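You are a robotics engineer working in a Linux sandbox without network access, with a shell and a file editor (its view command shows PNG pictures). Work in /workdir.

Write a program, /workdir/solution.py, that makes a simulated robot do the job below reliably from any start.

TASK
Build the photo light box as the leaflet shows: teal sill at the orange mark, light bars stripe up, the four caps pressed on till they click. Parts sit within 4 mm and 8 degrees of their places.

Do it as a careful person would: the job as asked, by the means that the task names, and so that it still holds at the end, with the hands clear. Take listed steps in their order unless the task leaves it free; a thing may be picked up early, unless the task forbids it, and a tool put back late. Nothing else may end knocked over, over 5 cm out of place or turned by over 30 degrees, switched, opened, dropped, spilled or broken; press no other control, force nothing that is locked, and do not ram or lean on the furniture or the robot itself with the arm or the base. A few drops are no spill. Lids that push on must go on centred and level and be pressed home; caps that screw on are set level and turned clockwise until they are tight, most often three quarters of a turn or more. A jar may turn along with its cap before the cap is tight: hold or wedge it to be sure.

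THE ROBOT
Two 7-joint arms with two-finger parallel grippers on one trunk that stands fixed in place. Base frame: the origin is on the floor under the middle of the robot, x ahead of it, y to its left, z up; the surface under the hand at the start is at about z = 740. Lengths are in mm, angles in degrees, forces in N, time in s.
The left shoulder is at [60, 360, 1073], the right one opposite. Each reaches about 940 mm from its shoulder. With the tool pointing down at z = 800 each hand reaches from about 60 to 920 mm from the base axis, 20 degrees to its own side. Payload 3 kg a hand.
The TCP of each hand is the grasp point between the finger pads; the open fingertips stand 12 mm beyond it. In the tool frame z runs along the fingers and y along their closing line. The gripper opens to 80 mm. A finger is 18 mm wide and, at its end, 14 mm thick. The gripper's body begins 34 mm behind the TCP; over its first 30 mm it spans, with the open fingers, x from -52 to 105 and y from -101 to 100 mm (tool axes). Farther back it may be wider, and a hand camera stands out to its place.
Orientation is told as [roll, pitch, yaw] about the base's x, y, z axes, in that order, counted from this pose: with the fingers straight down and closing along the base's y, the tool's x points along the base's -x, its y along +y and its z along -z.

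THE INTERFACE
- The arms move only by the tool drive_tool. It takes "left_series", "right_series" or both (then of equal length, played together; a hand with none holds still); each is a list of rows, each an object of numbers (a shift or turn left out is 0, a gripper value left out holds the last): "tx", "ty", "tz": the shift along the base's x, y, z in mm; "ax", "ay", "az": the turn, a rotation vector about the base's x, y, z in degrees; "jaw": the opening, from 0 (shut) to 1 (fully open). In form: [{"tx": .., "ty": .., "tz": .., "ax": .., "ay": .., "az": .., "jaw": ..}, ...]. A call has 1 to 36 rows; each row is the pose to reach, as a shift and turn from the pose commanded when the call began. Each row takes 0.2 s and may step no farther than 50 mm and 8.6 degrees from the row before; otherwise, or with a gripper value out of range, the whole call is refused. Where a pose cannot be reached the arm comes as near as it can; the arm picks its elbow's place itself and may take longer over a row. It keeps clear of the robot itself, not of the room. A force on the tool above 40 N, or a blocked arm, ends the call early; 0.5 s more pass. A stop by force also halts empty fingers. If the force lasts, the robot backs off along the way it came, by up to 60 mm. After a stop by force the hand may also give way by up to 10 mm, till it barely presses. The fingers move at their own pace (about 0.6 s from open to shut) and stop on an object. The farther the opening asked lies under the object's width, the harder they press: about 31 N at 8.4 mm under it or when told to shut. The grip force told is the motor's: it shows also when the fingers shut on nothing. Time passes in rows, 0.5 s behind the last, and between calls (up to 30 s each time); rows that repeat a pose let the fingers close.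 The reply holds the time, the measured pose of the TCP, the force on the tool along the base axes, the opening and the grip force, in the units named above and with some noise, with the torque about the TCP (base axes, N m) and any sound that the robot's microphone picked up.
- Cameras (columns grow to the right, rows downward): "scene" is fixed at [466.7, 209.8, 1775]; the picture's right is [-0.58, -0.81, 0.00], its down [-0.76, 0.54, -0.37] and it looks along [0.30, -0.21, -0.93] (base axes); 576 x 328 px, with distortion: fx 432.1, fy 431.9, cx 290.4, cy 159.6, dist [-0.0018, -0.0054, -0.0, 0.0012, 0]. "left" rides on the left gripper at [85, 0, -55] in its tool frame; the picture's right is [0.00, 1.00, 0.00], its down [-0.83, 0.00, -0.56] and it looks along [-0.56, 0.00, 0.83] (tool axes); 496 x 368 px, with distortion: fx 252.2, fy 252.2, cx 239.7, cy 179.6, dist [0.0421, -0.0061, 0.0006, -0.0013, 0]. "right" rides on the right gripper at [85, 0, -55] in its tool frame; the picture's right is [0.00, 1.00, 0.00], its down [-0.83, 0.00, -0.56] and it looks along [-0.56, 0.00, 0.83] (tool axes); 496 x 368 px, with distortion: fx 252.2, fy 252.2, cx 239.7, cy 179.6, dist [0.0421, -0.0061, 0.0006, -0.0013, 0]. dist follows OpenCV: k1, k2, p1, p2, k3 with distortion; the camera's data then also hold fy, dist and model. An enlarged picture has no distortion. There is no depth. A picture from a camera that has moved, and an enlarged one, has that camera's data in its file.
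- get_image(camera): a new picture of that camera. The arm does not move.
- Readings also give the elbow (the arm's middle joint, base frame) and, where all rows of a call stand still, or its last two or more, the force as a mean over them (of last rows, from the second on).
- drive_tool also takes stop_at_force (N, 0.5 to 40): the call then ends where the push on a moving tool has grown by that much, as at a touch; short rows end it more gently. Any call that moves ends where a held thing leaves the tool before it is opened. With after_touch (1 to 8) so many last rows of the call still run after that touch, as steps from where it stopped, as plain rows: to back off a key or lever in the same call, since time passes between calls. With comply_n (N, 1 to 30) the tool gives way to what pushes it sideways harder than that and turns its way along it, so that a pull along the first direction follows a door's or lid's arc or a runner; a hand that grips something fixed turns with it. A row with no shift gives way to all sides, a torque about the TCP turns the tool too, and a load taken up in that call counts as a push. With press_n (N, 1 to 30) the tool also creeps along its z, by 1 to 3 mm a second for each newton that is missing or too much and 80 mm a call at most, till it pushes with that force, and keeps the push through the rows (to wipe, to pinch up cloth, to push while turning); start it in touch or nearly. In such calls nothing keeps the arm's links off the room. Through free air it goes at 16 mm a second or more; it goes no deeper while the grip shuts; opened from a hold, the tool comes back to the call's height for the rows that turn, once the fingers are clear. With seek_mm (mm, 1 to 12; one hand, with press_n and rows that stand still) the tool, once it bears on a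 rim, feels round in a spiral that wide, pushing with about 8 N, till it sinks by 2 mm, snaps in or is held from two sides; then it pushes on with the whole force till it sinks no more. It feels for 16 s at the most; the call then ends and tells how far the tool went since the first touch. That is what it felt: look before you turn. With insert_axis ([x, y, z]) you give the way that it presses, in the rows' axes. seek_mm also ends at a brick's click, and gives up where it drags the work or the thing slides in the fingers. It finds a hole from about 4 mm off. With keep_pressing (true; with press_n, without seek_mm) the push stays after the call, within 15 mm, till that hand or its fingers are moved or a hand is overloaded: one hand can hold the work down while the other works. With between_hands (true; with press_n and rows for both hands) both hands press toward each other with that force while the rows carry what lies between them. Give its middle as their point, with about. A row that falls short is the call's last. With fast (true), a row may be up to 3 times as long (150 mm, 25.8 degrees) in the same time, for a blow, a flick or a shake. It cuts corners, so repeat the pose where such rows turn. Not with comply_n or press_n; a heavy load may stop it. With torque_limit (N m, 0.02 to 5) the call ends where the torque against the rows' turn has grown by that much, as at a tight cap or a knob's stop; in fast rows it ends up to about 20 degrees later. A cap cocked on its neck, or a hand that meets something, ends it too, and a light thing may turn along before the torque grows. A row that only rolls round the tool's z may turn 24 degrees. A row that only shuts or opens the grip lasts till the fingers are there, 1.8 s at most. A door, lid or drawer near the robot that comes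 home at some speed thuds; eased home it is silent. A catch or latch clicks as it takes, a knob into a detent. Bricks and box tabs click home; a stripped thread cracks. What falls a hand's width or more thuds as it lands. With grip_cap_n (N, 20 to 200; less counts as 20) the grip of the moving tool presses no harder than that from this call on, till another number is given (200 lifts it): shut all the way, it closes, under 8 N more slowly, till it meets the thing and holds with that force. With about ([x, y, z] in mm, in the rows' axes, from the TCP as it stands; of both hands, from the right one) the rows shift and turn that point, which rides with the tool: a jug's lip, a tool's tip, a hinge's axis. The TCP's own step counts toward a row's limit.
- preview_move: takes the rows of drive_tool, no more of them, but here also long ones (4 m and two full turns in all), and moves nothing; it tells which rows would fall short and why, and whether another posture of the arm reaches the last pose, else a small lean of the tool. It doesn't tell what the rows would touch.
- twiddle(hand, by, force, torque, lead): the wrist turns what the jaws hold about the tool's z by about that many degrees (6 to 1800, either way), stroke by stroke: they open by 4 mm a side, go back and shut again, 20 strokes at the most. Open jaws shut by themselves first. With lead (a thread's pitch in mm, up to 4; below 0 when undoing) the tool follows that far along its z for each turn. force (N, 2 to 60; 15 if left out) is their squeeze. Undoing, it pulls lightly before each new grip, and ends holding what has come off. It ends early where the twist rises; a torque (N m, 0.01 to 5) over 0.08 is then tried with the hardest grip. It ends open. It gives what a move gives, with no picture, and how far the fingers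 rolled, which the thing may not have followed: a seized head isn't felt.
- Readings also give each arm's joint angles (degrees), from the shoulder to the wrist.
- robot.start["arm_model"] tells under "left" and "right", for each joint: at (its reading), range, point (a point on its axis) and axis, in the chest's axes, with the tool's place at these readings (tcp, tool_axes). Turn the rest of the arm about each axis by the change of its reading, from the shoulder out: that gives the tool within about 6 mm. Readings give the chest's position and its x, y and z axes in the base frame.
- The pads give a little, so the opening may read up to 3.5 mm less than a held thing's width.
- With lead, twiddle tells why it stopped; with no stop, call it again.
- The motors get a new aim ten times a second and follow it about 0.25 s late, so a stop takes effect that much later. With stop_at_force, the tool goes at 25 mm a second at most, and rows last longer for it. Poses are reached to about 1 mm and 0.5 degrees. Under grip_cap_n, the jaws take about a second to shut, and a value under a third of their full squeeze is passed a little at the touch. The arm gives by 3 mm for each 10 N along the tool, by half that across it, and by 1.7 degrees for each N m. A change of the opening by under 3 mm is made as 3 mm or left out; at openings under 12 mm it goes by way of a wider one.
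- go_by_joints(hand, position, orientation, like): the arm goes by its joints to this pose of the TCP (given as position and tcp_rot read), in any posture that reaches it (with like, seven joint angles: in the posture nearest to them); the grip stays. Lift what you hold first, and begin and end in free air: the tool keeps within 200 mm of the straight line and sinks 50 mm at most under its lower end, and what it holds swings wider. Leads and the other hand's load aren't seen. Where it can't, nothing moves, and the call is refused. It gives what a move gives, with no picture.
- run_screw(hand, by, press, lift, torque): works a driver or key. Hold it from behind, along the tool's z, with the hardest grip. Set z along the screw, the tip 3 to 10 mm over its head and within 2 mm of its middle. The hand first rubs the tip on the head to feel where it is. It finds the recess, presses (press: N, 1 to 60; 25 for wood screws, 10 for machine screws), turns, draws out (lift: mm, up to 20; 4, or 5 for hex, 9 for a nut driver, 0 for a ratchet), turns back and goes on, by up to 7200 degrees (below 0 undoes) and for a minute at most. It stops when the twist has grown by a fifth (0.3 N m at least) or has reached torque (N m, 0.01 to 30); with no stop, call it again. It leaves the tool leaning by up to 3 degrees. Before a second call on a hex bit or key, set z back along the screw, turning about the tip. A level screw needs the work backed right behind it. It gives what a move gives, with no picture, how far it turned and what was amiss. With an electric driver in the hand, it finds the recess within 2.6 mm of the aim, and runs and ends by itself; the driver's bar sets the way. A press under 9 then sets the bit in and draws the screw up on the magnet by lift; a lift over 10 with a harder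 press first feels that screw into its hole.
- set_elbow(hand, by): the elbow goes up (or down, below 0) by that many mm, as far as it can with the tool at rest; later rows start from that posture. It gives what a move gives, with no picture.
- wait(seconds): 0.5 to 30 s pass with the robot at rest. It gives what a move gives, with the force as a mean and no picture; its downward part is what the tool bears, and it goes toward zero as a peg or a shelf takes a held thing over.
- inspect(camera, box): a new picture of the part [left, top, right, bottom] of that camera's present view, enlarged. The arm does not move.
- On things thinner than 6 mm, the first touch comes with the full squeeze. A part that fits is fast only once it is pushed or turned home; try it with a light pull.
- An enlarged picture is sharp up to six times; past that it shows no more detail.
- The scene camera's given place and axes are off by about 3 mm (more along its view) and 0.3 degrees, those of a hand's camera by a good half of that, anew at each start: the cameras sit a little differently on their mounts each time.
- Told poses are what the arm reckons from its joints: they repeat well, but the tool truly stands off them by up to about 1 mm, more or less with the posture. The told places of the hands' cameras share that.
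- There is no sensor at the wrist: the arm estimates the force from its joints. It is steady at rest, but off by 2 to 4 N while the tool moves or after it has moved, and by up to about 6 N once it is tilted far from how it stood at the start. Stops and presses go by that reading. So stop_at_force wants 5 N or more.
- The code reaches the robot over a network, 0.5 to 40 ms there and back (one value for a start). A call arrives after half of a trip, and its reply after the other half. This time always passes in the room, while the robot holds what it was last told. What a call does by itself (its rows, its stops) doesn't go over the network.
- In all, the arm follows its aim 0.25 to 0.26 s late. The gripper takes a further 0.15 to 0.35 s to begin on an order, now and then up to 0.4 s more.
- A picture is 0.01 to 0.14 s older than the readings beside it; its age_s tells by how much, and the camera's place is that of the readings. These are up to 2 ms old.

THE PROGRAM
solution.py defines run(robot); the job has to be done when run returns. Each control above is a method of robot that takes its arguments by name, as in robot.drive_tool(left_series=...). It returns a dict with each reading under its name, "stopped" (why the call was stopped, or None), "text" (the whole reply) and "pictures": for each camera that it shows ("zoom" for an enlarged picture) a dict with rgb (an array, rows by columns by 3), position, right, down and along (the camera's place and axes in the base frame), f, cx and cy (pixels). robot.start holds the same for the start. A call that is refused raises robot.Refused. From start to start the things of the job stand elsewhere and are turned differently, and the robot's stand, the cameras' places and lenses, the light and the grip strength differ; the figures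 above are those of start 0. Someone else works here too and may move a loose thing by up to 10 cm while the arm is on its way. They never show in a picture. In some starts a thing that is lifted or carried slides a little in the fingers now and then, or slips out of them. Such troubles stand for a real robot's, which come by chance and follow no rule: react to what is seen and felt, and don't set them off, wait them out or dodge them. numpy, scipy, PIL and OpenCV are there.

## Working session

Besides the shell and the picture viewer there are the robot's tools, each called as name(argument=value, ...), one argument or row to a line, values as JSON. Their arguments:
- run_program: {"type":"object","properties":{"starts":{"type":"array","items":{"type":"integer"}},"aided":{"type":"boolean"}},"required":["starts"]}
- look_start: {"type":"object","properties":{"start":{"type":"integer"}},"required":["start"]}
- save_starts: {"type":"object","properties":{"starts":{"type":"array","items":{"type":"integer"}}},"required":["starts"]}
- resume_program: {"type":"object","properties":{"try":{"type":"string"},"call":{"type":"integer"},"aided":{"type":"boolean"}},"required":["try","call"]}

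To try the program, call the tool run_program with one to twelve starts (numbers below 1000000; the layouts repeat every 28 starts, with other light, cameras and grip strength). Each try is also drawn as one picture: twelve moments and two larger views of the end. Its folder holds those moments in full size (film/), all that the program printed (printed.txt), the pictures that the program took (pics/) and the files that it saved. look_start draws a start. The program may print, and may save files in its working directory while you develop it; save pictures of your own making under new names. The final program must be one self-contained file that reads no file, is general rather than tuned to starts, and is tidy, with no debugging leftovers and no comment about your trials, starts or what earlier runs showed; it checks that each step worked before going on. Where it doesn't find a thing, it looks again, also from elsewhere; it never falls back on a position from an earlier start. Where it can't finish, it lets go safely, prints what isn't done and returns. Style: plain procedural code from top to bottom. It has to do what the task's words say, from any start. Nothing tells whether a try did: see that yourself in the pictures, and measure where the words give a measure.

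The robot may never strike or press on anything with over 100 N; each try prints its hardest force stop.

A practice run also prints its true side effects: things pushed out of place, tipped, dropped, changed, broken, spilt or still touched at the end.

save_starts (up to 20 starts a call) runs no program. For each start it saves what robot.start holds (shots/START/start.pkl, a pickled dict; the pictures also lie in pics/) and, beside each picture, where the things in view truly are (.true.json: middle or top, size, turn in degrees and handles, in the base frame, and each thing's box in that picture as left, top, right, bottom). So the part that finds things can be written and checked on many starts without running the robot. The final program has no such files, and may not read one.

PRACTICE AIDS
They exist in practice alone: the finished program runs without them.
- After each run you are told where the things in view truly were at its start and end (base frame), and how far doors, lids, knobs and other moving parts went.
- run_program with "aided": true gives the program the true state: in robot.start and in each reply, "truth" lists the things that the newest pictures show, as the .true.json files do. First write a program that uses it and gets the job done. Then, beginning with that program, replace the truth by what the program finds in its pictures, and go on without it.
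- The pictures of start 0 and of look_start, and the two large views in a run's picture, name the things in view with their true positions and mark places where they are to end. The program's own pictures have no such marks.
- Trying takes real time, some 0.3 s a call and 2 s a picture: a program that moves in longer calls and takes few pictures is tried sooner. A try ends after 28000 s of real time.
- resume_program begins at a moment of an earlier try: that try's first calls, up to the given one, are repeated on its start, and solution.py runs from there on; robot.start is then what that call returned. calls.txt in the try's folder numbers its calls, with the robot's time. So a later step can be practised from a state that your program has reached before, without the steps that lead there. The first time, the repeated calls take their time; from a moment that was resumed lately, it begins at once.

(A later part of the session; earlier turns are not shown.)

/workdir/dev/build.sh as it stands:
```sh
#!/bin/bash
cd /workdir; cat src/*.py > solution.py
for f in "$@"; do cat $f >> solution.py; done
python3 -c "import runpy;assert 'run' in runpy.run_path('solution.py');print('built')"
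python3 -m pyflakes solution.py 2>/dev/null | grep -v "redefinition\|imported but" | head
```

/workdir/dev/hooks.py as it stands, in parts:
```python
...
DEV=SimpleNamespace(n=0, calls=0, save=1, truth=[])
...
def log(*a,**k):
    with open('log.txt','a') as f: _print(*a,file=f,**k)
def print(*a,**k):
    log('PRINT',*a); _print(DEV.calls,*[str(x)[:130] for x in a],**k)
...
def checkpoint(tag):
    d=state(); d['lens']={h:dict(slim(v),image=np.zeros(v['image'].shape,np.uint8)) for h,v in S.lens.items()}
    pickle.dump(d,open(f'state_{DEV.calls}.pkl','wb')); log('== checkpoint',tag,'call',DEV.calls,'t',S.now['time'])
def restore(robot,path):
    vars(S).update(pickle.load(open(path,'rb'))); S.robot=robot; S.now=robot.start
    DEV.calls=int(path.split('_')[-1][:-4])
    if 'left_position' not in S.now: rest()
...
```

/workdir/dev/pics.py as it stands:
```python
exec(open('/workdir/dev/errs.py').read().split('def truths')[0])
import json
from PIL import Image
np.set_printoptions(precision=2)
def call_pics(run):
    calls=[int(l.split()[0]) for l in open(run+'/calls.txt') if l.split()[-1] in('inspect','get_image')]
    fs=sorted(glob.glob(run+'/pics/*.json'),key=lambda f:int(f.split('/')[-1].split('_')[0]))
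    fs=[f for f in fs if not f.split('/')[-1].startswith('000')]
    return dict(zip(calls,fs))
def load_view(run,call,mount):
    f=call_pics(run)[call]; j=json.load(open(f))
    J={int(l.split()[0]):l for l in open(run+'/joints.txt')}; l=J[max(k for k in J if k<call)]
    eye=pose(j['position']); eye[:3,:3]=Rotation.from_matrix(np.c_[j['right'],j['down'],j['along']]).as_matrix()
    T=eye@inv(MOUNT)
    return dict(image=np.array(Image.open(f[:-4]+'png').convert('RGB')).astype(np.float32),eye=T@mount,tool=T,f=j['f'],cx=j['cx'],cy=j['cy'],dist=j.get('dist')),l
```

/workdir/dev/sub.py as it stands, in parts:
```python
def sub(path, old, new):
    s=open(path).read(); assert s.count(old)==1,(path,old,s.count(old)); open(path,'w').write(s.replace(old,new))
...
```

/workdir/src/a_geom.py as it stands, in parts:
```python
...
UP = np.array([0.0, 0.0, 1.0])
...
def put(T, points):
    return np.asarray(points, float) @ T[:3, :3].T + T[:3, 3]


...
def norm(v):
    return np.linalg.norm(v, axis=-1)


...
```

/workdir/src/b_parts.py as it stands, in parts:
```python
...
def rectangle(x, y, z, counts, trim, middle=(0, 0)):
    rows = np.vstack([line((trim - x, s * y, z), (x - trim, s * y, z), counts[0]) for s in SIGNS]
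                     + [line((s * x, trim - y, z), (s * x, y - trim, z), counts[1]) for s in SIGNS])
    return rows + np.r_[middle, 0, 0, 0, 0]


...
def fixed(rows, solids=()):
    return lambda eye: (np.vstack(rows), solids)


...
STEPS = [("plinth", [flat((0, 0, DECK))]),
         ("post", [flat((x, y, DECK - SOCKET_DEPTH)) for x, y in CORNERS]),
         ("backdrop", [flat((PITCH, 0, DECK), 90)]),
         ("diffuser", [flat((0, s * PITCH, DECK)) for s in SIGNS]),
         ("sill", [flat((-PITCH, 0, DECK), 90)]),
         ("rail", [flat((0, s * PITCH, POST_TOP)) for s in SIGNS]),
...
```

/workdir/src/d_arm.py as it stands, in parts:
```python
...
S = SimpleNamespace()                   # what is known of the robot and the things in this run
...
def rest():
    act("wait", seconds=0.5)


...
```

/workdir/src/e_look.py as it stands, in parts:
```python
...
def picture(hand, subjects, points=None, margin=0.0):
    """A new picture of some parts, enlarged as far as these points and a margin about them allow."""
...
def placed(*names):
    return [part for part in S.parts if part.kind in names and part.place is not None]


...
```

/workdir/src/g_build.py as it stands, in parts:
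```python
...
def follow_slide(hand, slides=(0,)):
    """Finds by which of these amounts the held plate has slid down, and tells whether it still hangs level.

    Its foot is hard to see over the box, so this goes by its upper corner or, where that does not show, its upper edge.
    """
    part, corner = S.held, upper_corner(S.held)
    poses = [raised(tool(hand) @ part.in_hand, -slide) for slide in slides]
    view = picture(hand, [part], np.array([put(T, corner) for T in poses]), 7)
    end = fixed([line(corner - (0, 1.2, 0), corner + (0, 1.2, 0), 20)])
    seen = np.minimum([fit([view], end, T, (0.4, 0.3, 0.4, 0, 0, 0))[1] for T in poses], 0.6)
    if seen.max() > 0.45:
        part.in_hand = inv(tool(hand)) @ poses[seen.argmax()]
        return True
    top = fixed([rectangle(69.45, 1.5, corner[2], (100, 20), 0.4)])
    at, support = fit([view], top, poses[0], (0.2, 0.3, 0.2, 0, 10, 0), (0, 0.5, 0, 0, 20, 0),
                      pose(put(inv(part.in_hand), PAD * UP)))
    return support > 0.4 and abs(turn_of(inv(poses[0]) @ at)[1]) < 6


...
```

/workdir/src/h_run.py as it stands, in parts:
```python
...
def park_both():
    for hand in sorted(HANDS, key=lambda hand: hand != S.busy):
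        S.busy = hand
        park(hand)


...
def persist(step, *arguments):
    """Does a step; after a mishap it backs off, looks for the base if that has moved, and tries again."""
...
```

```bash
cd /workdir; cat src/h_run.py dev/hooks.py dev/force.py dev/x7.py dev/x8.py dev/x9.py dev/sum.sh dev/sub.py
```

```text
# ---------------------------------------------------------------- the job

def begin(robot):
    S.robot, S.now, S.heard, S.attempt = robot, robot.start, [], 0
    S.shoulder = {h: np.add(robot.start["chest position"], robot.start["arm_model"][h]["point"][0]) for h in HANDS}
    S.hands, S.mount = HANDS, {hand: MOUNT for hand in HANDS}
    S.lens = {hand: as_view(robot.start["pictures"][hand]) for hand in HANDS}
    S.parts, S.trays, S.holders, S.leaflet = [], {}, [], []
    S.furniture = [block(2000, 2000, (TABLE - 100, TABLE))]
    S.base = S.held = S.busy = S.plan = None


def park_both():
    for hand in sorted(HANDS, key=lambda hand: hand != S.busy):
        S.busy = hand
        park(hand)


def back_off():
    """After a mishap: notes a part that is gone from the fingers, and lifts the hand clear."""
    hand = S.busy
    if hand is None:
        return
    act("wait", seconds=1.5)
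    if S.held and not holding(hand):
        S.held.lost = True
        let_go(hand)
    elif not S.held and opening(hand) < 15:
        set_opening(hand, 26)
    if norm((tool(other_hand(hand)) - parking(other_hand(hand)))[:3, 3]) > 30:
        withdraw(other_hand(hand))
    if tool(hand)[2, 3] < TABLE + 280:
        shift(hand, (40 if S.held else 90) * UP, 8, stop_at_force=25)


def persist(step, *arguments):
    """Does a step; after a mishap it backs off, looks for the base if that has moved, and tries again."""
    for S.attempt in range(8):
        try:
            if S.attempt:
                back_off()
            if S.base and S.base.lost:
                find_base_again()
            return step(*arguments)
        except Trouble as trouble:
            print(f"Trying again: {trouble}.")
            last = trouble
    raise last


def install(name, place):
    """Fills one place with a part of that kind."""
    for _ in range(5):
        if not S.held:
            for part in loose(name):
                if part.lost:
                    find_again(part)
            if name == "plinth":
                draw_base_near()
            S.plan = choose(loose(name), place)
            if name == "roof":
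                measure_opening(S.plan.hand)
            S.plan.action(S.plan)
        if S.plan.place is not None:
            return seat(S.plan)
        set_down(S.busy, S.plan.spot)
    raise Trouble(f"the {name} does not stay upright")


def retire():
    """Puts back what is still in the hand and takes the hands out of the way."""
    if S.held:
        set_down(S.busy, S.held.origin)
    park_both()


def run(robot):
    begin(robot)
    try:
        persist(park_both)
        persist(survey)
        for hand in S.hands:
            persist(calibrate, hand)
        for name in TRAYS:
            persist(take_stock, name)
        for name, places in STEPS:
            for place in sorted(places, key=lambda place: -norm((S.base.at @ place)[:2, 3])):
                persist(install, name, place)
        print("The light box is built.")
    except Trouble as trouble:
        left = [name for name, places in STEPS if len(placed(name)) < len(places)]
        print(f"Stopped, as {trouble}. Not yet in place: {', '.join(left)}.")
    try:
        persist(retire)
    except Trouble as trouble:
        print(f"The hands could not be taken out of the way: {trouble}.")

# ======== dev hooks
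import pickle, time, sys, os, traceback
np.set_printoptions(precision=2, suppress=True, linewidth=200)
DEV=SimpleNamespace(n=0, calls=0, save=1, truth=[])
_fit=fit
NAME=dict(base='light box base',plinth='show plinth',post='grooved post',backdrop='backdrop panel',diffuser='diffuser panel',sill='front sill',rail='side rail',bar='light bar',cap='corner cap',roof='diffuser roof')
CZ=dict(base=22,plinth=11,post=79.5,backdrop=52.5,diffuser=52.5,sill=14,rail=4,bar=5,cap=7,roof=13)
_print=print
def log(*a,**k):
    with open('log.txt','a') as f: _print(*a,file=f,**k)
def print(*a,**k):
    log('PRINT',*a); _print(DEV.calls,*[str(x)[:130] for x in a],**k)
def slim(v): return dict({k:x for k,x in v.items() if isinstance(k,str)},image=v['image'].astype(np.uint8))
def state(): return {k:v for k,v in vars(S).items() if k not in('robot','now','lens')}
def draw_fit(views,outline,T):
    ims=[]
    for v in views:
        im=np.clip(v['image'],0,255).astype(np.uint8).copy()
        p=edge_points(v,outline,T)
        if len(p['pixels']):
            o,cl=nearest_edges(p,0.4); ok=cl*np.exp(-0.5*(o/(1.8*max(0.5,0.12*p['scale'])))**2)>0.4
            for u,k in zip(p['pixels'],ok): cv2.circle(im,(int(round(u[0]*16)),int(round(u[1]*16))),14,(0,255,0) if k else (255,0,255),-1,cv2.LINE_AA,4)
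        ims.append(im)
    return np.hstack([i[:min(len(j) for j in ims)] for i in ims])[...,::-1]
def fit(views, outline, guess, spread, search=None, pivot=np.eye(4)):
    T,s=_fit(views,outline,guess,spread,search,pivot)
    fr=sys._getframe(1); fr=fr.f_back if fr.f_code.co_name.startswith('<') else fr
    who=fr.f_code.co_name
    if who=='best_fit' or (who=='follow_slide' and s<0.3 and len(fr.f_locals['slides'])>1): return T,s
    DEV.n+=1; c=inv(guess@pivot)@T@pivot
    log(f'  fit{DEV.n} {who} sup {s:.2f} at {T[:3,3]} d {c[:3,3]} {turn_of(c)}')
    if DEV.save:
        cv2.imwrite(f'fit{DEV.n:03d}.jpg',draw_fit(views,outline,T))
        pickle.dump(dict(views=[slim(v) for v in views],guess=guess,spread=spread,search=search,who=who,T=T,held=S.held,piv=pivot,kind=[k for k in KINDS if KINDS[k].outline is outline]),open(f'fit{DEV.n:03d}.pkl','wb')) if DEV.save==2 else None
    return T,s
_act=act
def act(name, **a):
    DEV.calls+=1; r=_act(name,**a)
    if 'left_position' in r and name not in('inspect','get_image'):
        open('joints.txt','a').write(f"{DEV.calls} {name} "+' '.join(f"{r[h+'_position']} {r[h+'_tcp_rot']} {r[h+'_joint angles']} {r[h+'_force']} {r[h+'_grip_width']}" for h in HANDS if h==S.busy)+'\n')
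    if r.get('stopped'): log('  STOP',DEV.calls,r['stopped'].split('; the commanded')[0])
    if 'truth' in r and name in('inspect','get_image'):
        tr=r['truth']; tr=tr['things'] if isinstance(tr,dict) else tr; DEV.truth+=tr
        open('truth.txt','a').write(f"{DEV.calls} fit{DEV.n+1} t{r.get('time')} held {S.held.kind if S.held else None}: "+'; '.join(f"{t['name']} {t['centre']} {t['yaw']} {t['tilt']}" for t in tr)+'\n')
    for l in r['text'].split('\n'):
        if any(w in l for w in('sound','click','thud','short','heard')): log('  TEXT',DEV.calls,l)
    return r
def checkpoint(tag):
    d=state(); d['lens']={h:dict(slim(v),image=np.zeros(v['image'].shape,np.uint8)) for h,v in S.lens.items()}
    pickle.dump(d,open(f'state_{DEV.calls}.pkl','wb')); log('== checkpoint',tag,'call',DEV.calls,'t',S.now['time'])
def restore(robot,path):
    vars(S).update(pickle.load(open(path,'rb'))); S.robot=robot; S.now=robot.start
    DEV.calls=int(path.split('_')[-1][:-4])
    if 'left_position' not in S.now: rest()
_fetch=fetch
def fetch(plan):
    log('PLAN' if plan.place is not None else 'SHIFT',plan.part.kind,plan.hand,round(plan.cost,1),plan.way.lean,plan.way.pads[:3,3],plan.skew,getattr(plan,'fall',0)); _fetch(plan)
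_lower=lower
def lower(hand,depth,force):
    r=_lower(hand,depth,force)
    if getattr(DEV,'aim',None) is not None and S.held: log('   lowered',put(inv(DEV.aim)@tool(hand)@S.held.in_hand,KINDS[S.held.kind].tips).ravel(),S.now[hand+'_force'])
    return r
_insert=insert
def insert(plan,aim):
    DEV.aim=aim
    try:
        ok=_insert(plan,aim)
        if not ok: picture(plan.hand,[],put(tool(plan.hand)@plan.part.in_hand,KINDS[plan.part.kind].tips),25); log('   MISS',DEV.calls)
        return ok
    finally: DEV.aim=None
_install=install
def install(name,place):
    _install(name,place); checkpoint(name)
_looks_at=looks_at
def looks_at(*a):
    r=_looks_at(*a); DEV.looks.append((a,[[slim(v) for v in vs] for vs in r])); return r
_find_again=find_again
def find_again(part):
    DEV.looks=[]; DEV.truth=[]; before=pickle.dumps((state(),part)); c=DEV.calls; t=time.time(); checkpoint('lost '+part.kind)
    try: _find_again(part); m=put(part.at,CZ[part.kind]*UP); tr=min([u for u in DEV.truth if u['name']==NAME[part.kind]],key=lambda u:norm(u['centre']-m),default=None); log('FOUND',part.kind,m,'tilt',round(tilt_of(part.at)),f'{time.time()-t:.0f}s',tr and ('err',m-tr['centre'],tr['tilt'])); checkpoint('found '+part.kind)
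    finally: pickle.dump(dict(before=before,looks=DEV.looks,truth=DEV.truth,found=None if part.lost else part.at),open(f'lost_{c}_{part.kind}.pkl','wb'))
job=_run=run
def run(robot):
    try: job(robot)
    except Exception as e:
        log(traceback.format_exc()); _print('CRASH',repr(e))
        act('get_image',camera='scene')
        for h in HANDS: act('get_image',camera=h)
_salvage=salvage
def salvage(plan):
    w=plan.way; T=plan.part.at@grip_of(w)
    log('GRAB',plan.part.kind,plan.hand,f'cost {plan.cost:.0f} skew {w.skew} lean {w.lean} depth {w.depth} span {w.span} upright {w.upright} open {w.opening:.0f} tooltilt {180-tilt_of(T):.0f} edge',(plan.part.at@w.edge)[:3,3],'call',DEV.calls); _salvage(plan); log('SALVAGED',DEV.calls)
_hand_over=hand_over
def hand_over(grip):
    log('HANDOVER',S.busy,DEV.calls); _hand_over(grip); log('  handed',opening(S.busy))
_choose=choose
def choose(parts,place):
    t=time.time()
    try: return _choose(parts,place)
    finally:
        if time.time()-t>5: log(f'  choose took {time.time()-t:.0f}s')
DEV.arm=None; DEV.rng=None; DEV.times={}; DEV.odds={}; DEV.seed=0; DEV.rows=(2,16)
_act2=act
def act(name,**a):
    key=S.busy and S.busy+'_series'
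    if DEV.arm is not None and name=='drive_tool' and S.held and list(a)==[key] and len(a[key])>3 and 'tx' in a[key][0]:
        rows=a[key]; k=DEV.arm
        if k>=len(rows): DEV.arm-=len(rows); return _act2(name,**a)
        DEV.arm=None; rows=rows[:k+2]
        for r in rows[max(k-3,0):]: r['jaw']=min(1,(KINDS[S.held.kind].width+6)/80)
        _act2(name,**{key:rows}); log('FORCED DROP',S.held.kind,k,DEV.calls)
        return _act2(name,**{key:[dict(jaw=0)]*2})
    return _act2(name,**a)
_seat2=seat
def seat(plan):
    if DEV.rng is None: DEV.rng=np.random.default_rng(int(abs(S.base.at[0,3]*1000))%100000+DEV.seed)
    p=plan.part
    if getattr(p,'dropped',0)<DEV.times.get(p.kind,1) and DEV.rng.random()<DEV.odds.get(p.kind,0):
        p.dropped=getattr(p,'dropped',0)+1; DEV.arm=int(DEV.rng.integers(*DEV.rows))
    try: _seat2(plan)
    finally: DEV.arm=None
DEV.save=2
DEV.save=1
def job(robot):
    restore(robot,'/workdir/runs/017_start7/state_528.pkl')
    global NUDGES
    NUDGES=[(1.6,1.2,0)]+NUDGES
    for name,places in STEPS[-2:]:
        for place in sorted(places,key=lambda place:-norm((S.base.at@place)[:2,3]))[len(placed(name)):]:
            persist(install,name,place)
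        NUDGES=NUDGES[1:]
    park()
DEV.save=1; DEV.odds=dict(backdrop=1,diffuser=1,sill=1,rail=0.8,bar=0.8); DEV.last='bar'
def job(robot):
    begin(robot); persist(park_both); persist(survey)
    for hand in S.hands: persist(calibrate,hand)
    for name in TRAYS: persist(take_stock,name)
    for name,places in STEPS:
        for place in sorted(places,key=lambda place:-norm((S.base.at@place)[:2,3])):
            try: persist(install,name,place)
            except Trouble as t:
                print('GAVE UP',name,t); checkpoint('gave up')
                if name in('post','rail','bar') or S.held: return
        if name==DEV.last: break
    park_both(); print('END')
def persist(step,*arguments):
    stuck=0
    for S.attempt in range(5):
        try:
            if S.attempt: back_off()
            if S.base and S.base.lost: find_base_again()
            return step(*arguments)
        except Trouble as trouble:
            log('PRINT again',trouble); last=trouble; stuck+='no hand' in str(trouble)
            if stuck: break
    raise last
#!/bin/bash
for d in /workdir/runs/$1_*; do echo "== $(basename $d)"; grep -E "PRINT|MISS|FOUND|FORCED|SHIFT|GRAB|SALVAGED|HANDOVER|handed|took|Traceback|Error|passed its limit" $d/log.txt | sed -e 's/PRINT //' -e 's/Trying again: //' -e 's/array//g' | grep -v "slipped out" | cut -c1-150 | uniq -c | sed 's/^ *1 //'; done
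def sub(path, old, new):
    s=open(path).read(); assert s.count(old)==1,(path,old,s.count(old)); open(path,'w').write(s.replace(old,new))
def cut(path, start, end, new):
    s=open(path).read(); a=s.index(start); b=s.index(end,a) if end else len(s); open(path,'w').write(s[:a]+new+s[b:])
```

```bash
cd /workdir; bash dev/build.sh; ls runs | tail -30
```

```text
built
016_start6
016_start8
016_start9
017_start16
017_start17
017_start18
017_start4
017_start5
017_start6
017_start7
017_start9
018_start5
019_start5
020_start7
021_start0
021_start1
021_start10
021_start2
021_start3
021_start5
021_start6
021_start8
022_start29
022_start32
022_start33
022_start35
022_start38
022_start44
022_start46
022_start6
```

run_program(
  starts=[0,1],
)

```text
start 0: the program ran to its end; ended at 1042 s after 744 calls; force stops 0; side effects: none; picture: runs/023_start0/film.png
truly, at the start (base frame, mm): light box base middle [710.0, -37.0, 762.0], turned -98.0 degrees; show plinth middle [743.0, 143.0, 759.0], turned 163.0 degrees; grooved post middle [872.0, 124.0, 827.0], turned -92.0 degrees; grooved post middle [855.0, -198.0, 827.0], turned -90.0 degrees; grooved post middle [802.0, 126.0, 827.0], turned -92.0 degrees; grooved post middle [785.0, -198.0, 827.0], turned -90.0 degrees; backdrop panel middle [880.0, 291.0, 800.0], turned -92.0 degrees; diffuser panel middle [825.0, 293.0, 800.0], turned -92.0 degrees; diffuser panel middle [770.0, 295.0, 800.0], turned -92.0 degrees; front sill middle [718.0, 296.0, 762.0], turned -92.0 degrees; side rail middle [669.0, 277.0, 760.0], turned -92.0 degrees; light bar middle [647.0, -310.0, 761.0], turned -90.0 degrees; side rail middle [617.0, 279.0, 760.0], turned -92.0 degrees; light bar middle [595.0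, -310.0, 761.0], turned -90.0 degrees; diffuser roof middle [812.0, -355.0, 761.0], turned -90.0 degrees; corner cap middle [772.0, -233.0, 755.0], turned -12.0 degrees
truly, at the end (base frame, mm): light box base middle [666.0, -19.0, 762.0], turned -98.0 degrees; show plinth middle [666.0, -20.0, 783.0], turned 104.0 degrees; grooved post middle [581.0, -83.0, 825.0], turned -98.0 degrees; grooved post middle [602.0, 66.0, 826.0], turned -8.0 degrees; grooved post middle [751.0, 45.0, 826.0], turned -98.0 degrees; backdrop panel middle [741.0, -30.0, 824.0], turned -98.0 degrees; diffuser panel middle [656.0, -94.0, 824.0], turned -8.0 degrees; diffuser panel middle [677.0, 55.0, 824.0], turned -8.0 degrees; front sill middle [591.0, -9.0, 786.0], turned -98.0 degrees; side rail middle [655.0, -94.0, 882.0], turned -8.0 degrees; light bar middle [592.0, -8.0, 891.0], turned -98.0 degrees; side rail middle [677.0, 55.0, 882.0], turned -8.0 degrees; light bar middle [740.0, -30.0, 891.0], turned -98.0 degrees; diffuser roof middle [666.0, -19.0, 894.0], turned -98.0 degrees; corner cap middle [581.0, -83.0, 903.0], turned -48.0 degrees; corner cap middle [730.0, -104.0, 903.0], turned -175.0 degrees
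Trying again: the sill did not go in.
Trying again: the sill did not go in.
Trying again: the sill did not go in.
The light box is built.

start 1: the program ran to its end; ended at 889 s after 636 calls; force stops 0; side effects: none; picture: runs/023_start1/film.png
truly, at the start (base frame, mm): light box base middle [746.0, -94.0, 762.0], turned -93.0 degrees; show plinth middle [694.0, 134.0, 759.0], turned 72.0 degrees; grooved post middle [831.0, 92.0, 827.0], turned -96.0 degrees; grooved post middle [832.0, -254.0, 827.0], turned -91.0 degrees; grooved post middle [762.0, 99.0, 827.0], turned -96.0 degrees; grooved post middle [762.0, -252.0, 827.0], turned -91.0 degrees; backdrop panel middle [852.0, 257.0, 800.0], turned -96.0 degrees; diffuser panel middle [797.0, 263.0, 800.0], turned -96.0 degrees; diffuser panel middle [742.0, 269.0, 800.0], turned -96.0 degrees; front sill middle [691.0, 275.0, 762.0], turned -96.0 degrees; side rail middle [641.0, 259.0, 760.0], turned -96.0 degrees; light bar middle [621.0, -361.0, 761.0], turned -91.0 degrees; side rail middle [589.0, 265.0, 760.0], turned -96.0 degrees; light bar middle [569.0, -360.0, 761.0], turned -91.0 degrees; diffuser roof middle [785.0, -410.0, 761.0], turned -91.0 degrees; corner cap middle [724.0, -300.0, 755.0], turned -151.0 degrees
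truly, at the end (base frame, mm): light box base middle [633.0, -34.0, 762.0], turned -100.0 degrees; show plinth middle [633.0, -35.0, 783.0], turned 30.0 degrees; grooved post middle [547.0, -95.0, 826.0], turned -100.0 degrees; grooved post middle [572.0, 52.0, 825.0], turned -10.0 degrees; grooved post middle [720.0, 27.0, 826.0], turned -100.0 degrees; grooved post middle [694.0, -121.0, 826.0], turned -100.0 degrees; backdrop panel middle [707.0, -48.0, 824.0], turned -100.0 degrees; diffuser panel middle [621.0, -108.0, 824.0], turned -10.0 degrees; diffuser panel middle [646.0, 40.0, 824.0], turned -10.0 degrees; front sill middle [559.0, -22.0, 786.0], turned -100.0 degrees; side rail middle [620.0, -108.0, 882.0], turned -10.0 degrees; light bar middle [559.0, -22.0, 891.0], turned -100.0 degrees; side rail middle [646.0, 40.0, 882.0], turned -10.0 degrees; light bar middle [707.0, -47.0, 891.0], turned -100.0 degrees; diffuser roof middle [632.0, -34.0, 894.0], turned -100.0 degrees; corner cap middle [547.0, -95.0, 903.0], turned -69.0 degrees
The light box is built.
```

View /workdir/runs/023_start0/film.png

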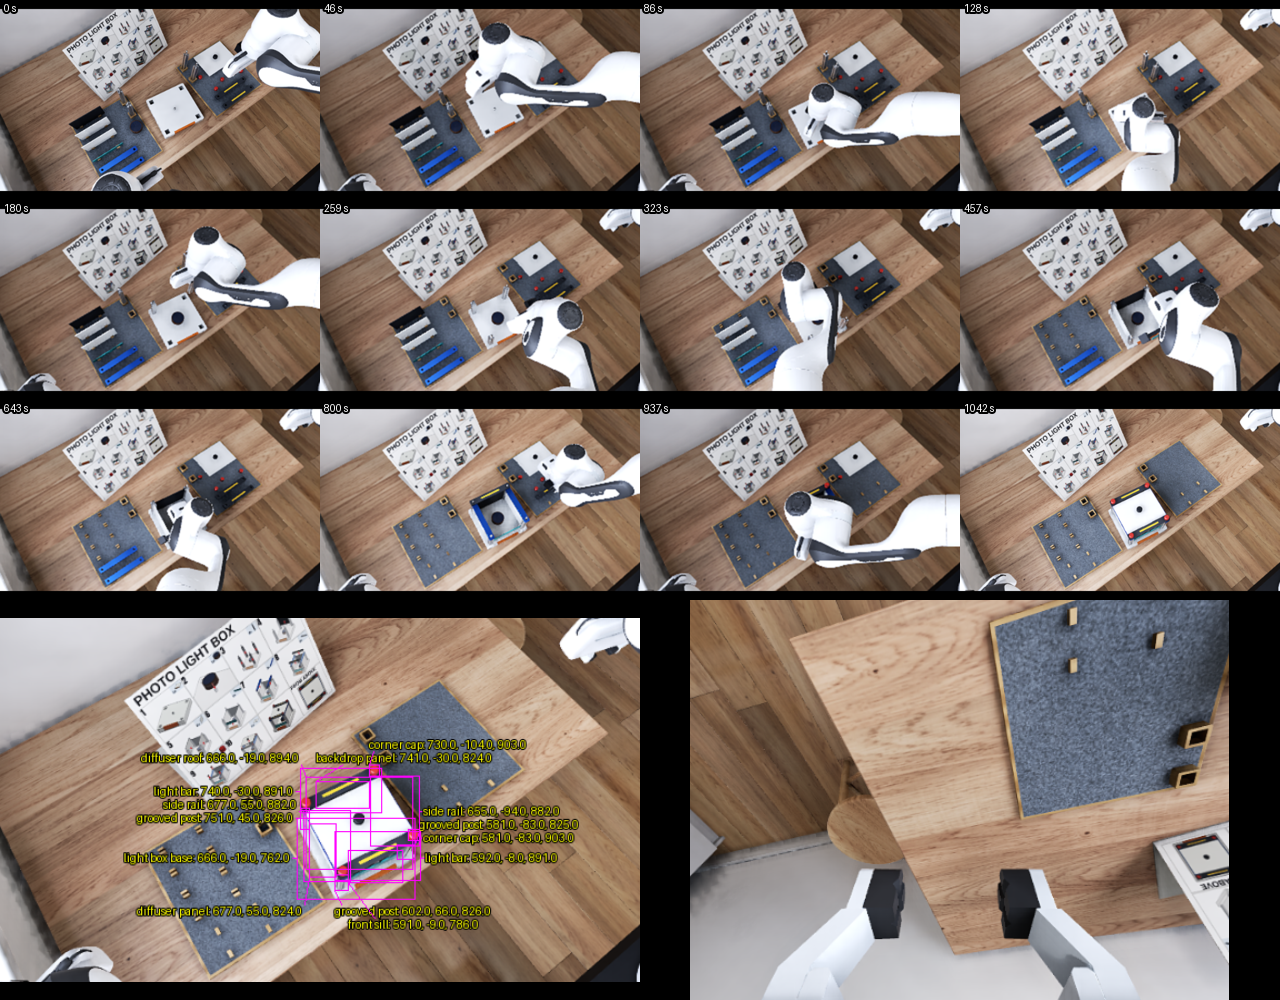

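```bash
cd /workdir; ls runs/023_start0 runs/023_start0/pics | head -30; grep -n "" runs/023_start0/calls.txt | sed -n 380,520p | cut -c1-150
```

```text
runs/023_start0:
calls.txt
film
film.png
pics
printed.txt
solution.py

runs/023_start0/pics:
000_left.json
000_left.png
000_right.json
000_right.png
000_scene.json
000_scene.png
006_left.json
006_left.png
007_zoom.json
007_zoom.png
008_zoom.json
008_zoom.png
009_zoom.json
009_zoom.png
010_zoom.json
010_zoom.png
015_right.json
015_right.png
016_zoom.json
016_zoom.png
017_zoom.json
380:380 538.9 s drive_tool
381:381 544.1 s drive_tool
382:382 545.4 s drive_tool
383:383 546.3 s drive_tool
384:384 547.6 s drive_tool
385:385 547.6 s inspect
386:386 548.7 s drive_tool
387:387 550.8 s drive_tool
388:388 550.8 s inspect
389:389 550.9 s inspect
390:390 553.5 s wait
391:391 555.6 s drive_tool
392:392 561.8 s drive_tool
393:393 562.9 s wait
394:394 562.9 s inspect
395:395 562.9 s inspect
396:396 564.9 s drive_tool
397:397 565.9 s wait
398:398 566.0 s inspect
399:399 566.0 s inspect
400:400 568.4 s drive_tool
401:401 568.4 s inspect
402:402 569.6 s drive_tool
403:403 570.6 s drive_tool
404:404 571.5 s drive_tool
405:405 575.6 s drive_tool
406:406 576.5 s drive_tool
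407:407 577.4 s drive_tool
408:408 578.3 s drive_tool
409:409 579.2 s drive_tool
410:410 580.1 s drive_tool
411:411 581.0 s drive_tool
412:412 582.0 s drive_tool
413:413 582.9 s drive_tool
414:414 586.6 s drive_tool
415:415 586.6 s inspect
416:416 588.8 s drive_tool
417:417 595.0 s drive_tool
418:418 599.8 s drive_tool
419:419 601.1 s drive_tool
420:420 602.0 s drive_tool
421:421 603.1 s drive_tool
422:422 603.1 s inspect
423:423 604.2 s drive_tool
424:424 606.4 s drive_tool
425:425 606.4 s inspect
426:426 606.4 s inspect
427:427 609.0 s wait
428:428 611.1 s drive_tool
429:429 617.6 s drive_tool
430:430 618.6 s wait
431:431 618.6 s inspect
432:432 618.6 s inspect
433:433 620.7 s drive_tool
434:434 621.7 s wait
435:435 621.7 s inspect
436:436 621.8 s inspect
437:437 624.0 s drive_tool
438:438 624.0 s inspect
439:439 625.3 s drive_tool
440:440 629.4 s drive_tool
441:441 630.4 s drive_tool
442:442 631.3 s drive_tool
443:443 632.2 s drive_tool
444:444 633.1 s drive_tool
445:445 636.8 s drive_tool
446:446 642.5 s drive_tool
447:447 643.8 s drive_tool
448:448 645.3 s drive_tool
449:449 646.3 s wait
450:450 646.4 s inspect
451:451 653.7 s drive_tool
452:452 655.2 s drive_tool
453:453 659.6 s drive_tool
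454:454 659.6 s inspect
455:455 661.6 s drive_tool
456:456 663.1 s drive_tool
457:457 663.2 s get_image
458:458 664.9 s drive_tool
459:459 667.0 s drive_tool
460:460 667.0 s get_image
461:461 673.9 s drive_tool
462:462 674.9 s wait
463:463 674.9 s inspect
464:464 674.9 s inspect
465:465 677.5 s drive_tool
466:466 678.5 s wait
467:467 678.5 s inspect
468:468 678.5 s inspect
469:469 681.0 s drive_tool
470:470 681.0 s get_image
471:471 682.5 s drive_tool
472:472 683.4 s drive_tool
473:473 684.3 s drive_tool
474:474 685.3 s drive_tool
475:475 686.2 s drive_tool
476:476 687.1 s drive_tool
477:477 688.0 s drive_tool
478:478 688.9 s drive_tool
479:479 689.8 s drive_tool
480:480 690.7 s drive_tool
481:481 695.3 s drive_tool
482:482 696.8 s drive_tool
483:483 698.3 s drive_tool
484:484 699.3 s wait
485:485 699.3 s inspect
486:486 700.7 s drive_tool
487:487 705.6 s drive_tool
488:488 705.7 s inspect
489:489 707.7 s drive_tool
490:490 709.2 s drive_tool
491:491 709.2 s get_image
492:492 710.9 s drive_tool
493:493 713.0 s drive_tool
494:494 713.0 s get_image
495:495 720.8 s drive_tool
496:496 721.8 s wait
497:497 721.8 s inspect
498:498 721.9 s inspect
499:499 723.4 s drive_tool
500:500 724.4 s wait
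501:501 724.4 s inspect
502:502 724.4 s inspect
503:503 727.0 s drive_tool
504:504 727.0 s get_image
505:505 728.6 s drive_tool
506:506 729.5 s drive_tool
507:507 730.4 s drive_tool
508:508 731.3 s drive_tool
509:509 732.2 s drive_tool
510:510 733.2 s drive_tool
511:511 734.1 s drive_tool
512:512 735.0 s drive_tool
513:513 735.9 s drive_tool
514:514 736.8 s drive_tool
515:515 741.5 s drive_tool
516:516 742.9 s drive_tool
517:517 744.4 s drive_tool
518:518 745.4 s wait
519:519 745.4 s inspect
520:520 747.3 s drive_tool
```

```bash
cd /workdir; cat dev/callpics.py; ls runs/023_start0/pics | awk -F_ '$1>330 && $1<452' | grep png | tr '\n' ' '; python3 dev/callpics.py 4 023_start0:401 023_start0:415 023_start0:438 023_start0:377 023_start0:366 023_start0:422 023_start0:425 023_start0:426
```

```text
exec(open('/workdir/dev/pics.py').read())
ims=[]
for a in sys.argv[2:]:
    r,c=a.split(':'); P=call_pics('/workdir/runs/'+r); c=max(k for k in P if k<=int(c))
    im=cv2.imread(P[c][:-4]+'png'); im=cv2.resize(im,(496,368)); cv2.putText(im,f'{r} {c}',(4,14),0,0.5,(255,0,255),1); ims.append(im)
n=int(sys.argv[1]); ims+=[ims[0]*0]*(-len(ims)%n)
cv2.imwrite('/tmp/m.png',np.vstack([np.hstack(ims[i:i+n]) for i in range(0,len(ims),n)]))
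332_zoom.png 333_zoom.png 336_zoom.png 337_zoom.png 339_zoom.png 346_zoom.png 352_zoom.png 355_zoom.png 358_zoom.png 361_zoom.png 362_zoom.png 366_zoom.png 367_zoom.png 370_zoom.png 371_zoom.png 373_zoom.png 389_zoom.png 396_zoom.png 399_zoom.png 400_zoom.png 406_zoom.png 407_zoom.png 410_zoom.png 411_zoom.png 413_zoom.png 420_zoom.png 428_zoom.png 431_zoom.png 432_zoom.png 437_zoom.png 438_zoom.png 441_zoom.png 442_zoom.png 444_zoom.png 
```

View /tmp/m.png

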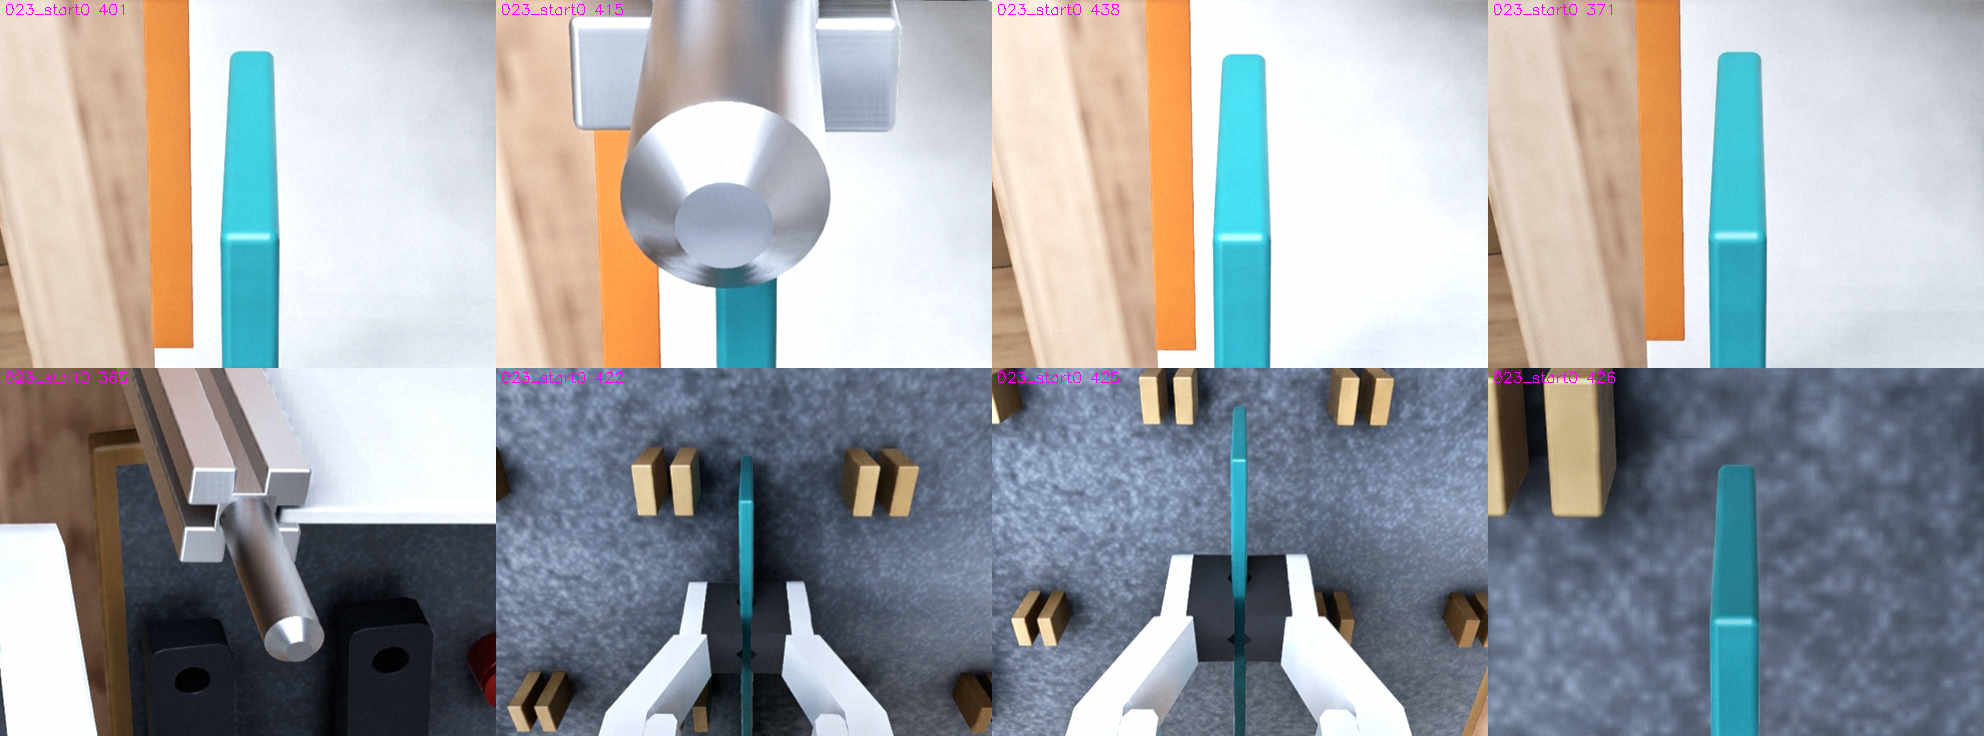

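```bash
cd /workdir; python3 - <<'E'
exec(open('dev/sub.py').read())
sub('src/g_build.py','''    top = fixed([rectangle(69.45, 1.5, corner[2], (100, 20), 0.4)])
''','''    top = fixed([rectangle(69.45, 1.5, corner[2], (100, 20), 0.4)])
    view = picture(hand, [part], put(poses[0], [corner * (0.72, 1, 1)]), 11)
''')
E
cat > dev/x8.py <<'E'
DEV.save=1
def remaining():
    for name,places in STEPS:
        for place in sorted(places,key=lambda place:-norm((S.base.at@place)[:2,3])):
            if not any(norm((p.place-place)[:3,3])<1 for p in placed(name)): yield name,place
def job(robot):
    t=robot.wait(seconds=0.5)['time']; best=None
    for l in open('/workdir/dev/resume.txt').read().strip().split('\n'):
        path,n=l.split(); path='/workdir/runs/'+path
        d=os.path.dirname(path); c=int(path.split('_')[-1][:-4])
        tc=float([x for x in open(d+'/calls.txt') if x.split()[0]==str(c)][0].split()[1])
        if best is None or abs(tc+1-t)<best[0]: best=(abs(tc+1-t),path,int(n),c)
    log('RESUME',best); restore(robot,best[1]); DEV.calls+=1; rest()
    for name,place in list(remaining())[:best[2]]:
        try: persist(install,name,place)
        except Trouble as t: print('GAVE UP',name,t); checkpoint('gave up'); return
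    park_both(); print('END')
E
cat > dev/resume.txt <<'E'
022_start32/state_471.pkl 1
022_start38/state_425.pkl 1
022_start44/state_406.pkl 1
E
bash dev/build.sh dev/hooks.py dev/x8.py; head -3 runs/022_start32/calls.txt
```

```text
built
1 2.9 s drive_tool
2 5.7 s drive_tool
3 8.0 s drive_tool
```

resume_program(
  try="022_start32",
  call=471,
  aided=true,
)

```text
start 32: the program ran to its end; ended at 708 s after 17 calls; force stops 0; side effects: none; picture: runs/024_start32/film.png
truly, at the start (base frame, mm): light box base middle [709.0, -96.0, 762.0], turned -89.0 degrees; show plinth middle [569.0, 108.0, 757.0], turned -92.0 degrees; grooved post middle [856.0, 73.0, 827.0], turned -94.0 degrees; grooved post middle [855.0, -248.0, 827.0], turned -90.0 degrees; grooved post middle [786.0, 77.0, 827.0], turned -94.0 degrees; grooved post middle [785.0, -248.0, 827.0], turned -90.0 degrees; backdrop panel middle [869.0, 239.0, 800.0], turned -94.0 degrees; diffuser panel middle [815.0, 243.0, 800.0], turned -94.0 degrees; diffuser panel middle [760.0, 247.0, 800.0], turned -94.0 degrees; front sill middle [708.0, 250.0, 762.0], turned -94.0 degrees; side rail middle [658.0, 232.0, 760.0], turned -94.0 degrees; light bar middle [647.0, -360.0, 761.0], turned -90.0 degrees; side rail middle [606.0, 236.0, 760.0], turned -94.0 degrees; light bar middle [595.0, -360.0, 761.0], turned -90.0 degrees; diffuser roof middle [812.0, -405.0, 761.0], turned -90.0 degrees; corner cap middle [753.0, -284.0, 755.0], turned -142.0 degrees
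truly, at the end (base frame, mm): light box base middle [651.0, -59.0, 762.0], turned -90.0 degrees; grooved post middle [576.0, 16.0, 825.0], turned -90.0 degrees; grooved post middle [726.0, 16.0, 825.0], turned -90.0 degrees; grooved post middle [576.0, -134.0, 825.0], turned -90.0 degrees; grooved post middle [726.0, -134.0, 825.0], turned -90.0 degrees; backdrop panel middle [726.0, -59.0, 824.0], turned -90.0 degrees; diffuser panel middle [652.0, -134.0, 824.0], turned 1.0 degrees; diffuser panel middle [652.0, 16.0, 824.0], turned 0.0 degrees; front sill middle [785.0, 214.0, 749.0], turned -97.0 degrees; side rail middle [659.0, 232.0, 760.0], turned -94.0 degrees; light bar middle [647.0, -360.0, 761.0], turned -90.0 degrees; side rail middle [607.0, 236.0, 760.0], turned -94.0 degrees; light bar middle [595.0, -360.0, 761.0], turned -90.0 degrees; diffuser roof middle [812.0, -405.0, 761.0], turned -90.0 degrees; corner cap middle [753.0, -284.0, 755.0], turned -142.0 degrees; corner cap middle [703.0, -299.0, 755.0], turned -126.0 degrees
483 Trying again: the sill is not where it was.
CRASH PicklingError("Can't pickle <function salvage at 0x7f8e1b60e660>: import of module '<run_path>' failed")
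```

resume_program(
  try="022_start38",
  call=425,
  aided=true,
)

```text
start 38: the program ran to its end; ended at 672 s after 55 calls; force stops 0; side effects: none; picture: runs/025_start38/film.png
truly, at the start (base frame, mm): light box base middle [690.0, 19.0, 762.0], turned -94.0 degrees; show plinth middle [563.0, 235.0, 758.0], turned 74.0 degrees; grooved post middle [844.0, 193.0, 827.0], turned -96.0 degrees; grooved post middle [838.0, -160.0, 827.0], turned -87.0 degrees; grooved post middle [774.0, 201.0, 827.0], turned -96.0 degrees; grooved post middle [768.0, -163.0, 827.0], turned -87.0 degrees; backdrop panel middle [864.0, 359.0, 800.0], turned -96.0 degrees; diffuser panel middle [809.0, 365.0, 800.0], turned -96.0 degrees; diffuser panel middle [754.0, 371.0, 800.0], turned -96.0 degrees; front sill middle [702.0, 376.0, 762.0], turned -96.0 degrees; side rail middle [652.0, 361.0, 760.0], turned -96.0 degrees; light bar middle [636.0, -282.0, 761.0], turned -87.0 degrees; side rail middle [601.0, 366.0, 760.0], turned -96.0 degrees; light bar middle [584.0, -285.0, 761.0], turned -87.0 degrees; diffuser roof middle [803.0, -319.0, 761.0], turned -87.0 degrees; corner cap middle [703.0, -211.0, 755.0], turned -22.0 degrees
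truly, at the end (base frame, mm): light box base middle [651.0, 2.0, 762.0], turned -92.0 degrees; show plinth middle [651.0, 2.0, 783.0], turned 28.0 degrees; grooved post middle [578.0, 79.0, 825.0], turned -92.0 degrees; grooved post middle [574.0, -71.0, 825.0], turned -92.0 degrees; grooved post middle [727.0, 75.0, 825.0], turned -92.0 degrees; grooved post middle [723.0, -75.0, 825.0], turned -92.0 degrees; backdrop panel middle [725.0, 0.0, 824.0], turned 89.0 degrees; diffuser panel middle [649.0, -72.0, 824.0], turned 178.0 degrees; diffuser panel middle [653.0, 77.0, 824.0], turned 178.0 degrees; front sill middle [576.0, 5.0, 786.0], turned 88.0 degrees; light bar middle [636.0, -282.0, 761.0], turned -87.0 degrees; light bar middle [584.0, -285.0, 761.0], turned -87.0 degrees; diffuser roof middle [803.0, -319.0, 761.0], turned -87.0 degrees; corner cap middle [703.0, -211.0, 755.0], turned -22.0 degrees; corner cap middle [689.0, -245.0, 755.0], turned -87.0 degrees; corner cap middle [686.0, -282.0, 755.0], turned 40.0 degrees
CRASH PicklingError("Can't pickle <function fetch at 0x7f08b81ca200>: import of module '<run_path>' failed")
```

resume_program(
  try="022_start44",
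  call=406,
  aided=true,
)

```text
start 44: the program ran to its end; ended at 620 s after 18 calls; force stops 0; side effects: none; picture: runs/026_start44/film.png
truly, at the start (base frame, mm): light box base middle [744.0, -142.0, 762.0], turned -100.0 degrees; show plinth middle [703.0, 56.0, 759.0], turned -97.0 degrees; grooved post middle [850.0, 27.0, 827.0], turned -97.0 degrees; grooved post middle [855.0, -298.0, 827.0], turned -90.0 degrees; grooved post middle [781.0, 35.0, 827.0], turned -97.0 degrees; grooved post middle [785.0, -298.0, 827.0], turned -90.0 degrees; backdrop panel middle [872.0, 192.0, 800.0], turned -97.0 degrees; diffuser panel middle [817.0, 199.0, 800.0], turned -97.0 degrees; diffuser panel middle [763.0, 205.0, 800.0], turned -97.0 degrees; front sill middle [711.0, 211.0, 762.0], turned -97.0 degrees; side rail middle [661.0, 196.0, 760.0], turned -97.0 degrees; light bar middle [647.0, -410.0, 761.0], turned -90.0 degrees; side rail middle [609.0, 202.0, 760.0], turned -97.0 degrees; light bar middle [595.0, -410.0, 761.0], turned -90.0 degrees; diffuser roof middle [812.0, -455.0, 761.0], turned -90.0 degrees; corner cap middle [746.0, -321.0, 755.0], turned -61.0 degrees
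truly, at the end (base frame, mm): light box base middle [653.0, -97.0, 762.0], turned -105.0 degrees; show plinth middle [654.0, -97.0, 783.0], turned -125.0 degrees; grooved post middle [561.0, -150.0, 825.0], turned -105.0 degrees; grooved post middle [706.0, -189.0, 825.0], turned -105.0 degrees; grooved post middle [600.0, -5.0, 825.0], turned -105.0 degrees; grooved post middle [745.0, -44.0, 825.0], turned -15.0 degrees; backdrop panel middle [726.0, -116.0, 824.0], turned -105.0 degrees; diffuser panel middle [634.0, -169.0, 824.0], turned -15.0 degrees; diffuser panel middle [673.0, -25.0, 824.0], turned -15.0 degrees; front sill middle [581.0, -78.0, 786.0], turned -105.0 degrees; side rail middle [689.0, 107.0, 752.0], turned 174.0 degrees; light bar middle [647.0, -410.0, 761.0], turned -90.0 degrees; side rail middle [673.0, -24.0, 882.0], turned -15.0 degrees; light bar middle [595.0, -410.0, 761.0], turned -90.0 degrees; diffuser roof middle [812.0, -455.0, 761.0], turned -90.0 degrees; corner cap middle [746.0, -321.0, 755.0], turned -61.0 degrees
CRASH PicklingError("Can't pickle <function salvage at 0x7f0020a26660>: import of module '<run_path>' failed")
```

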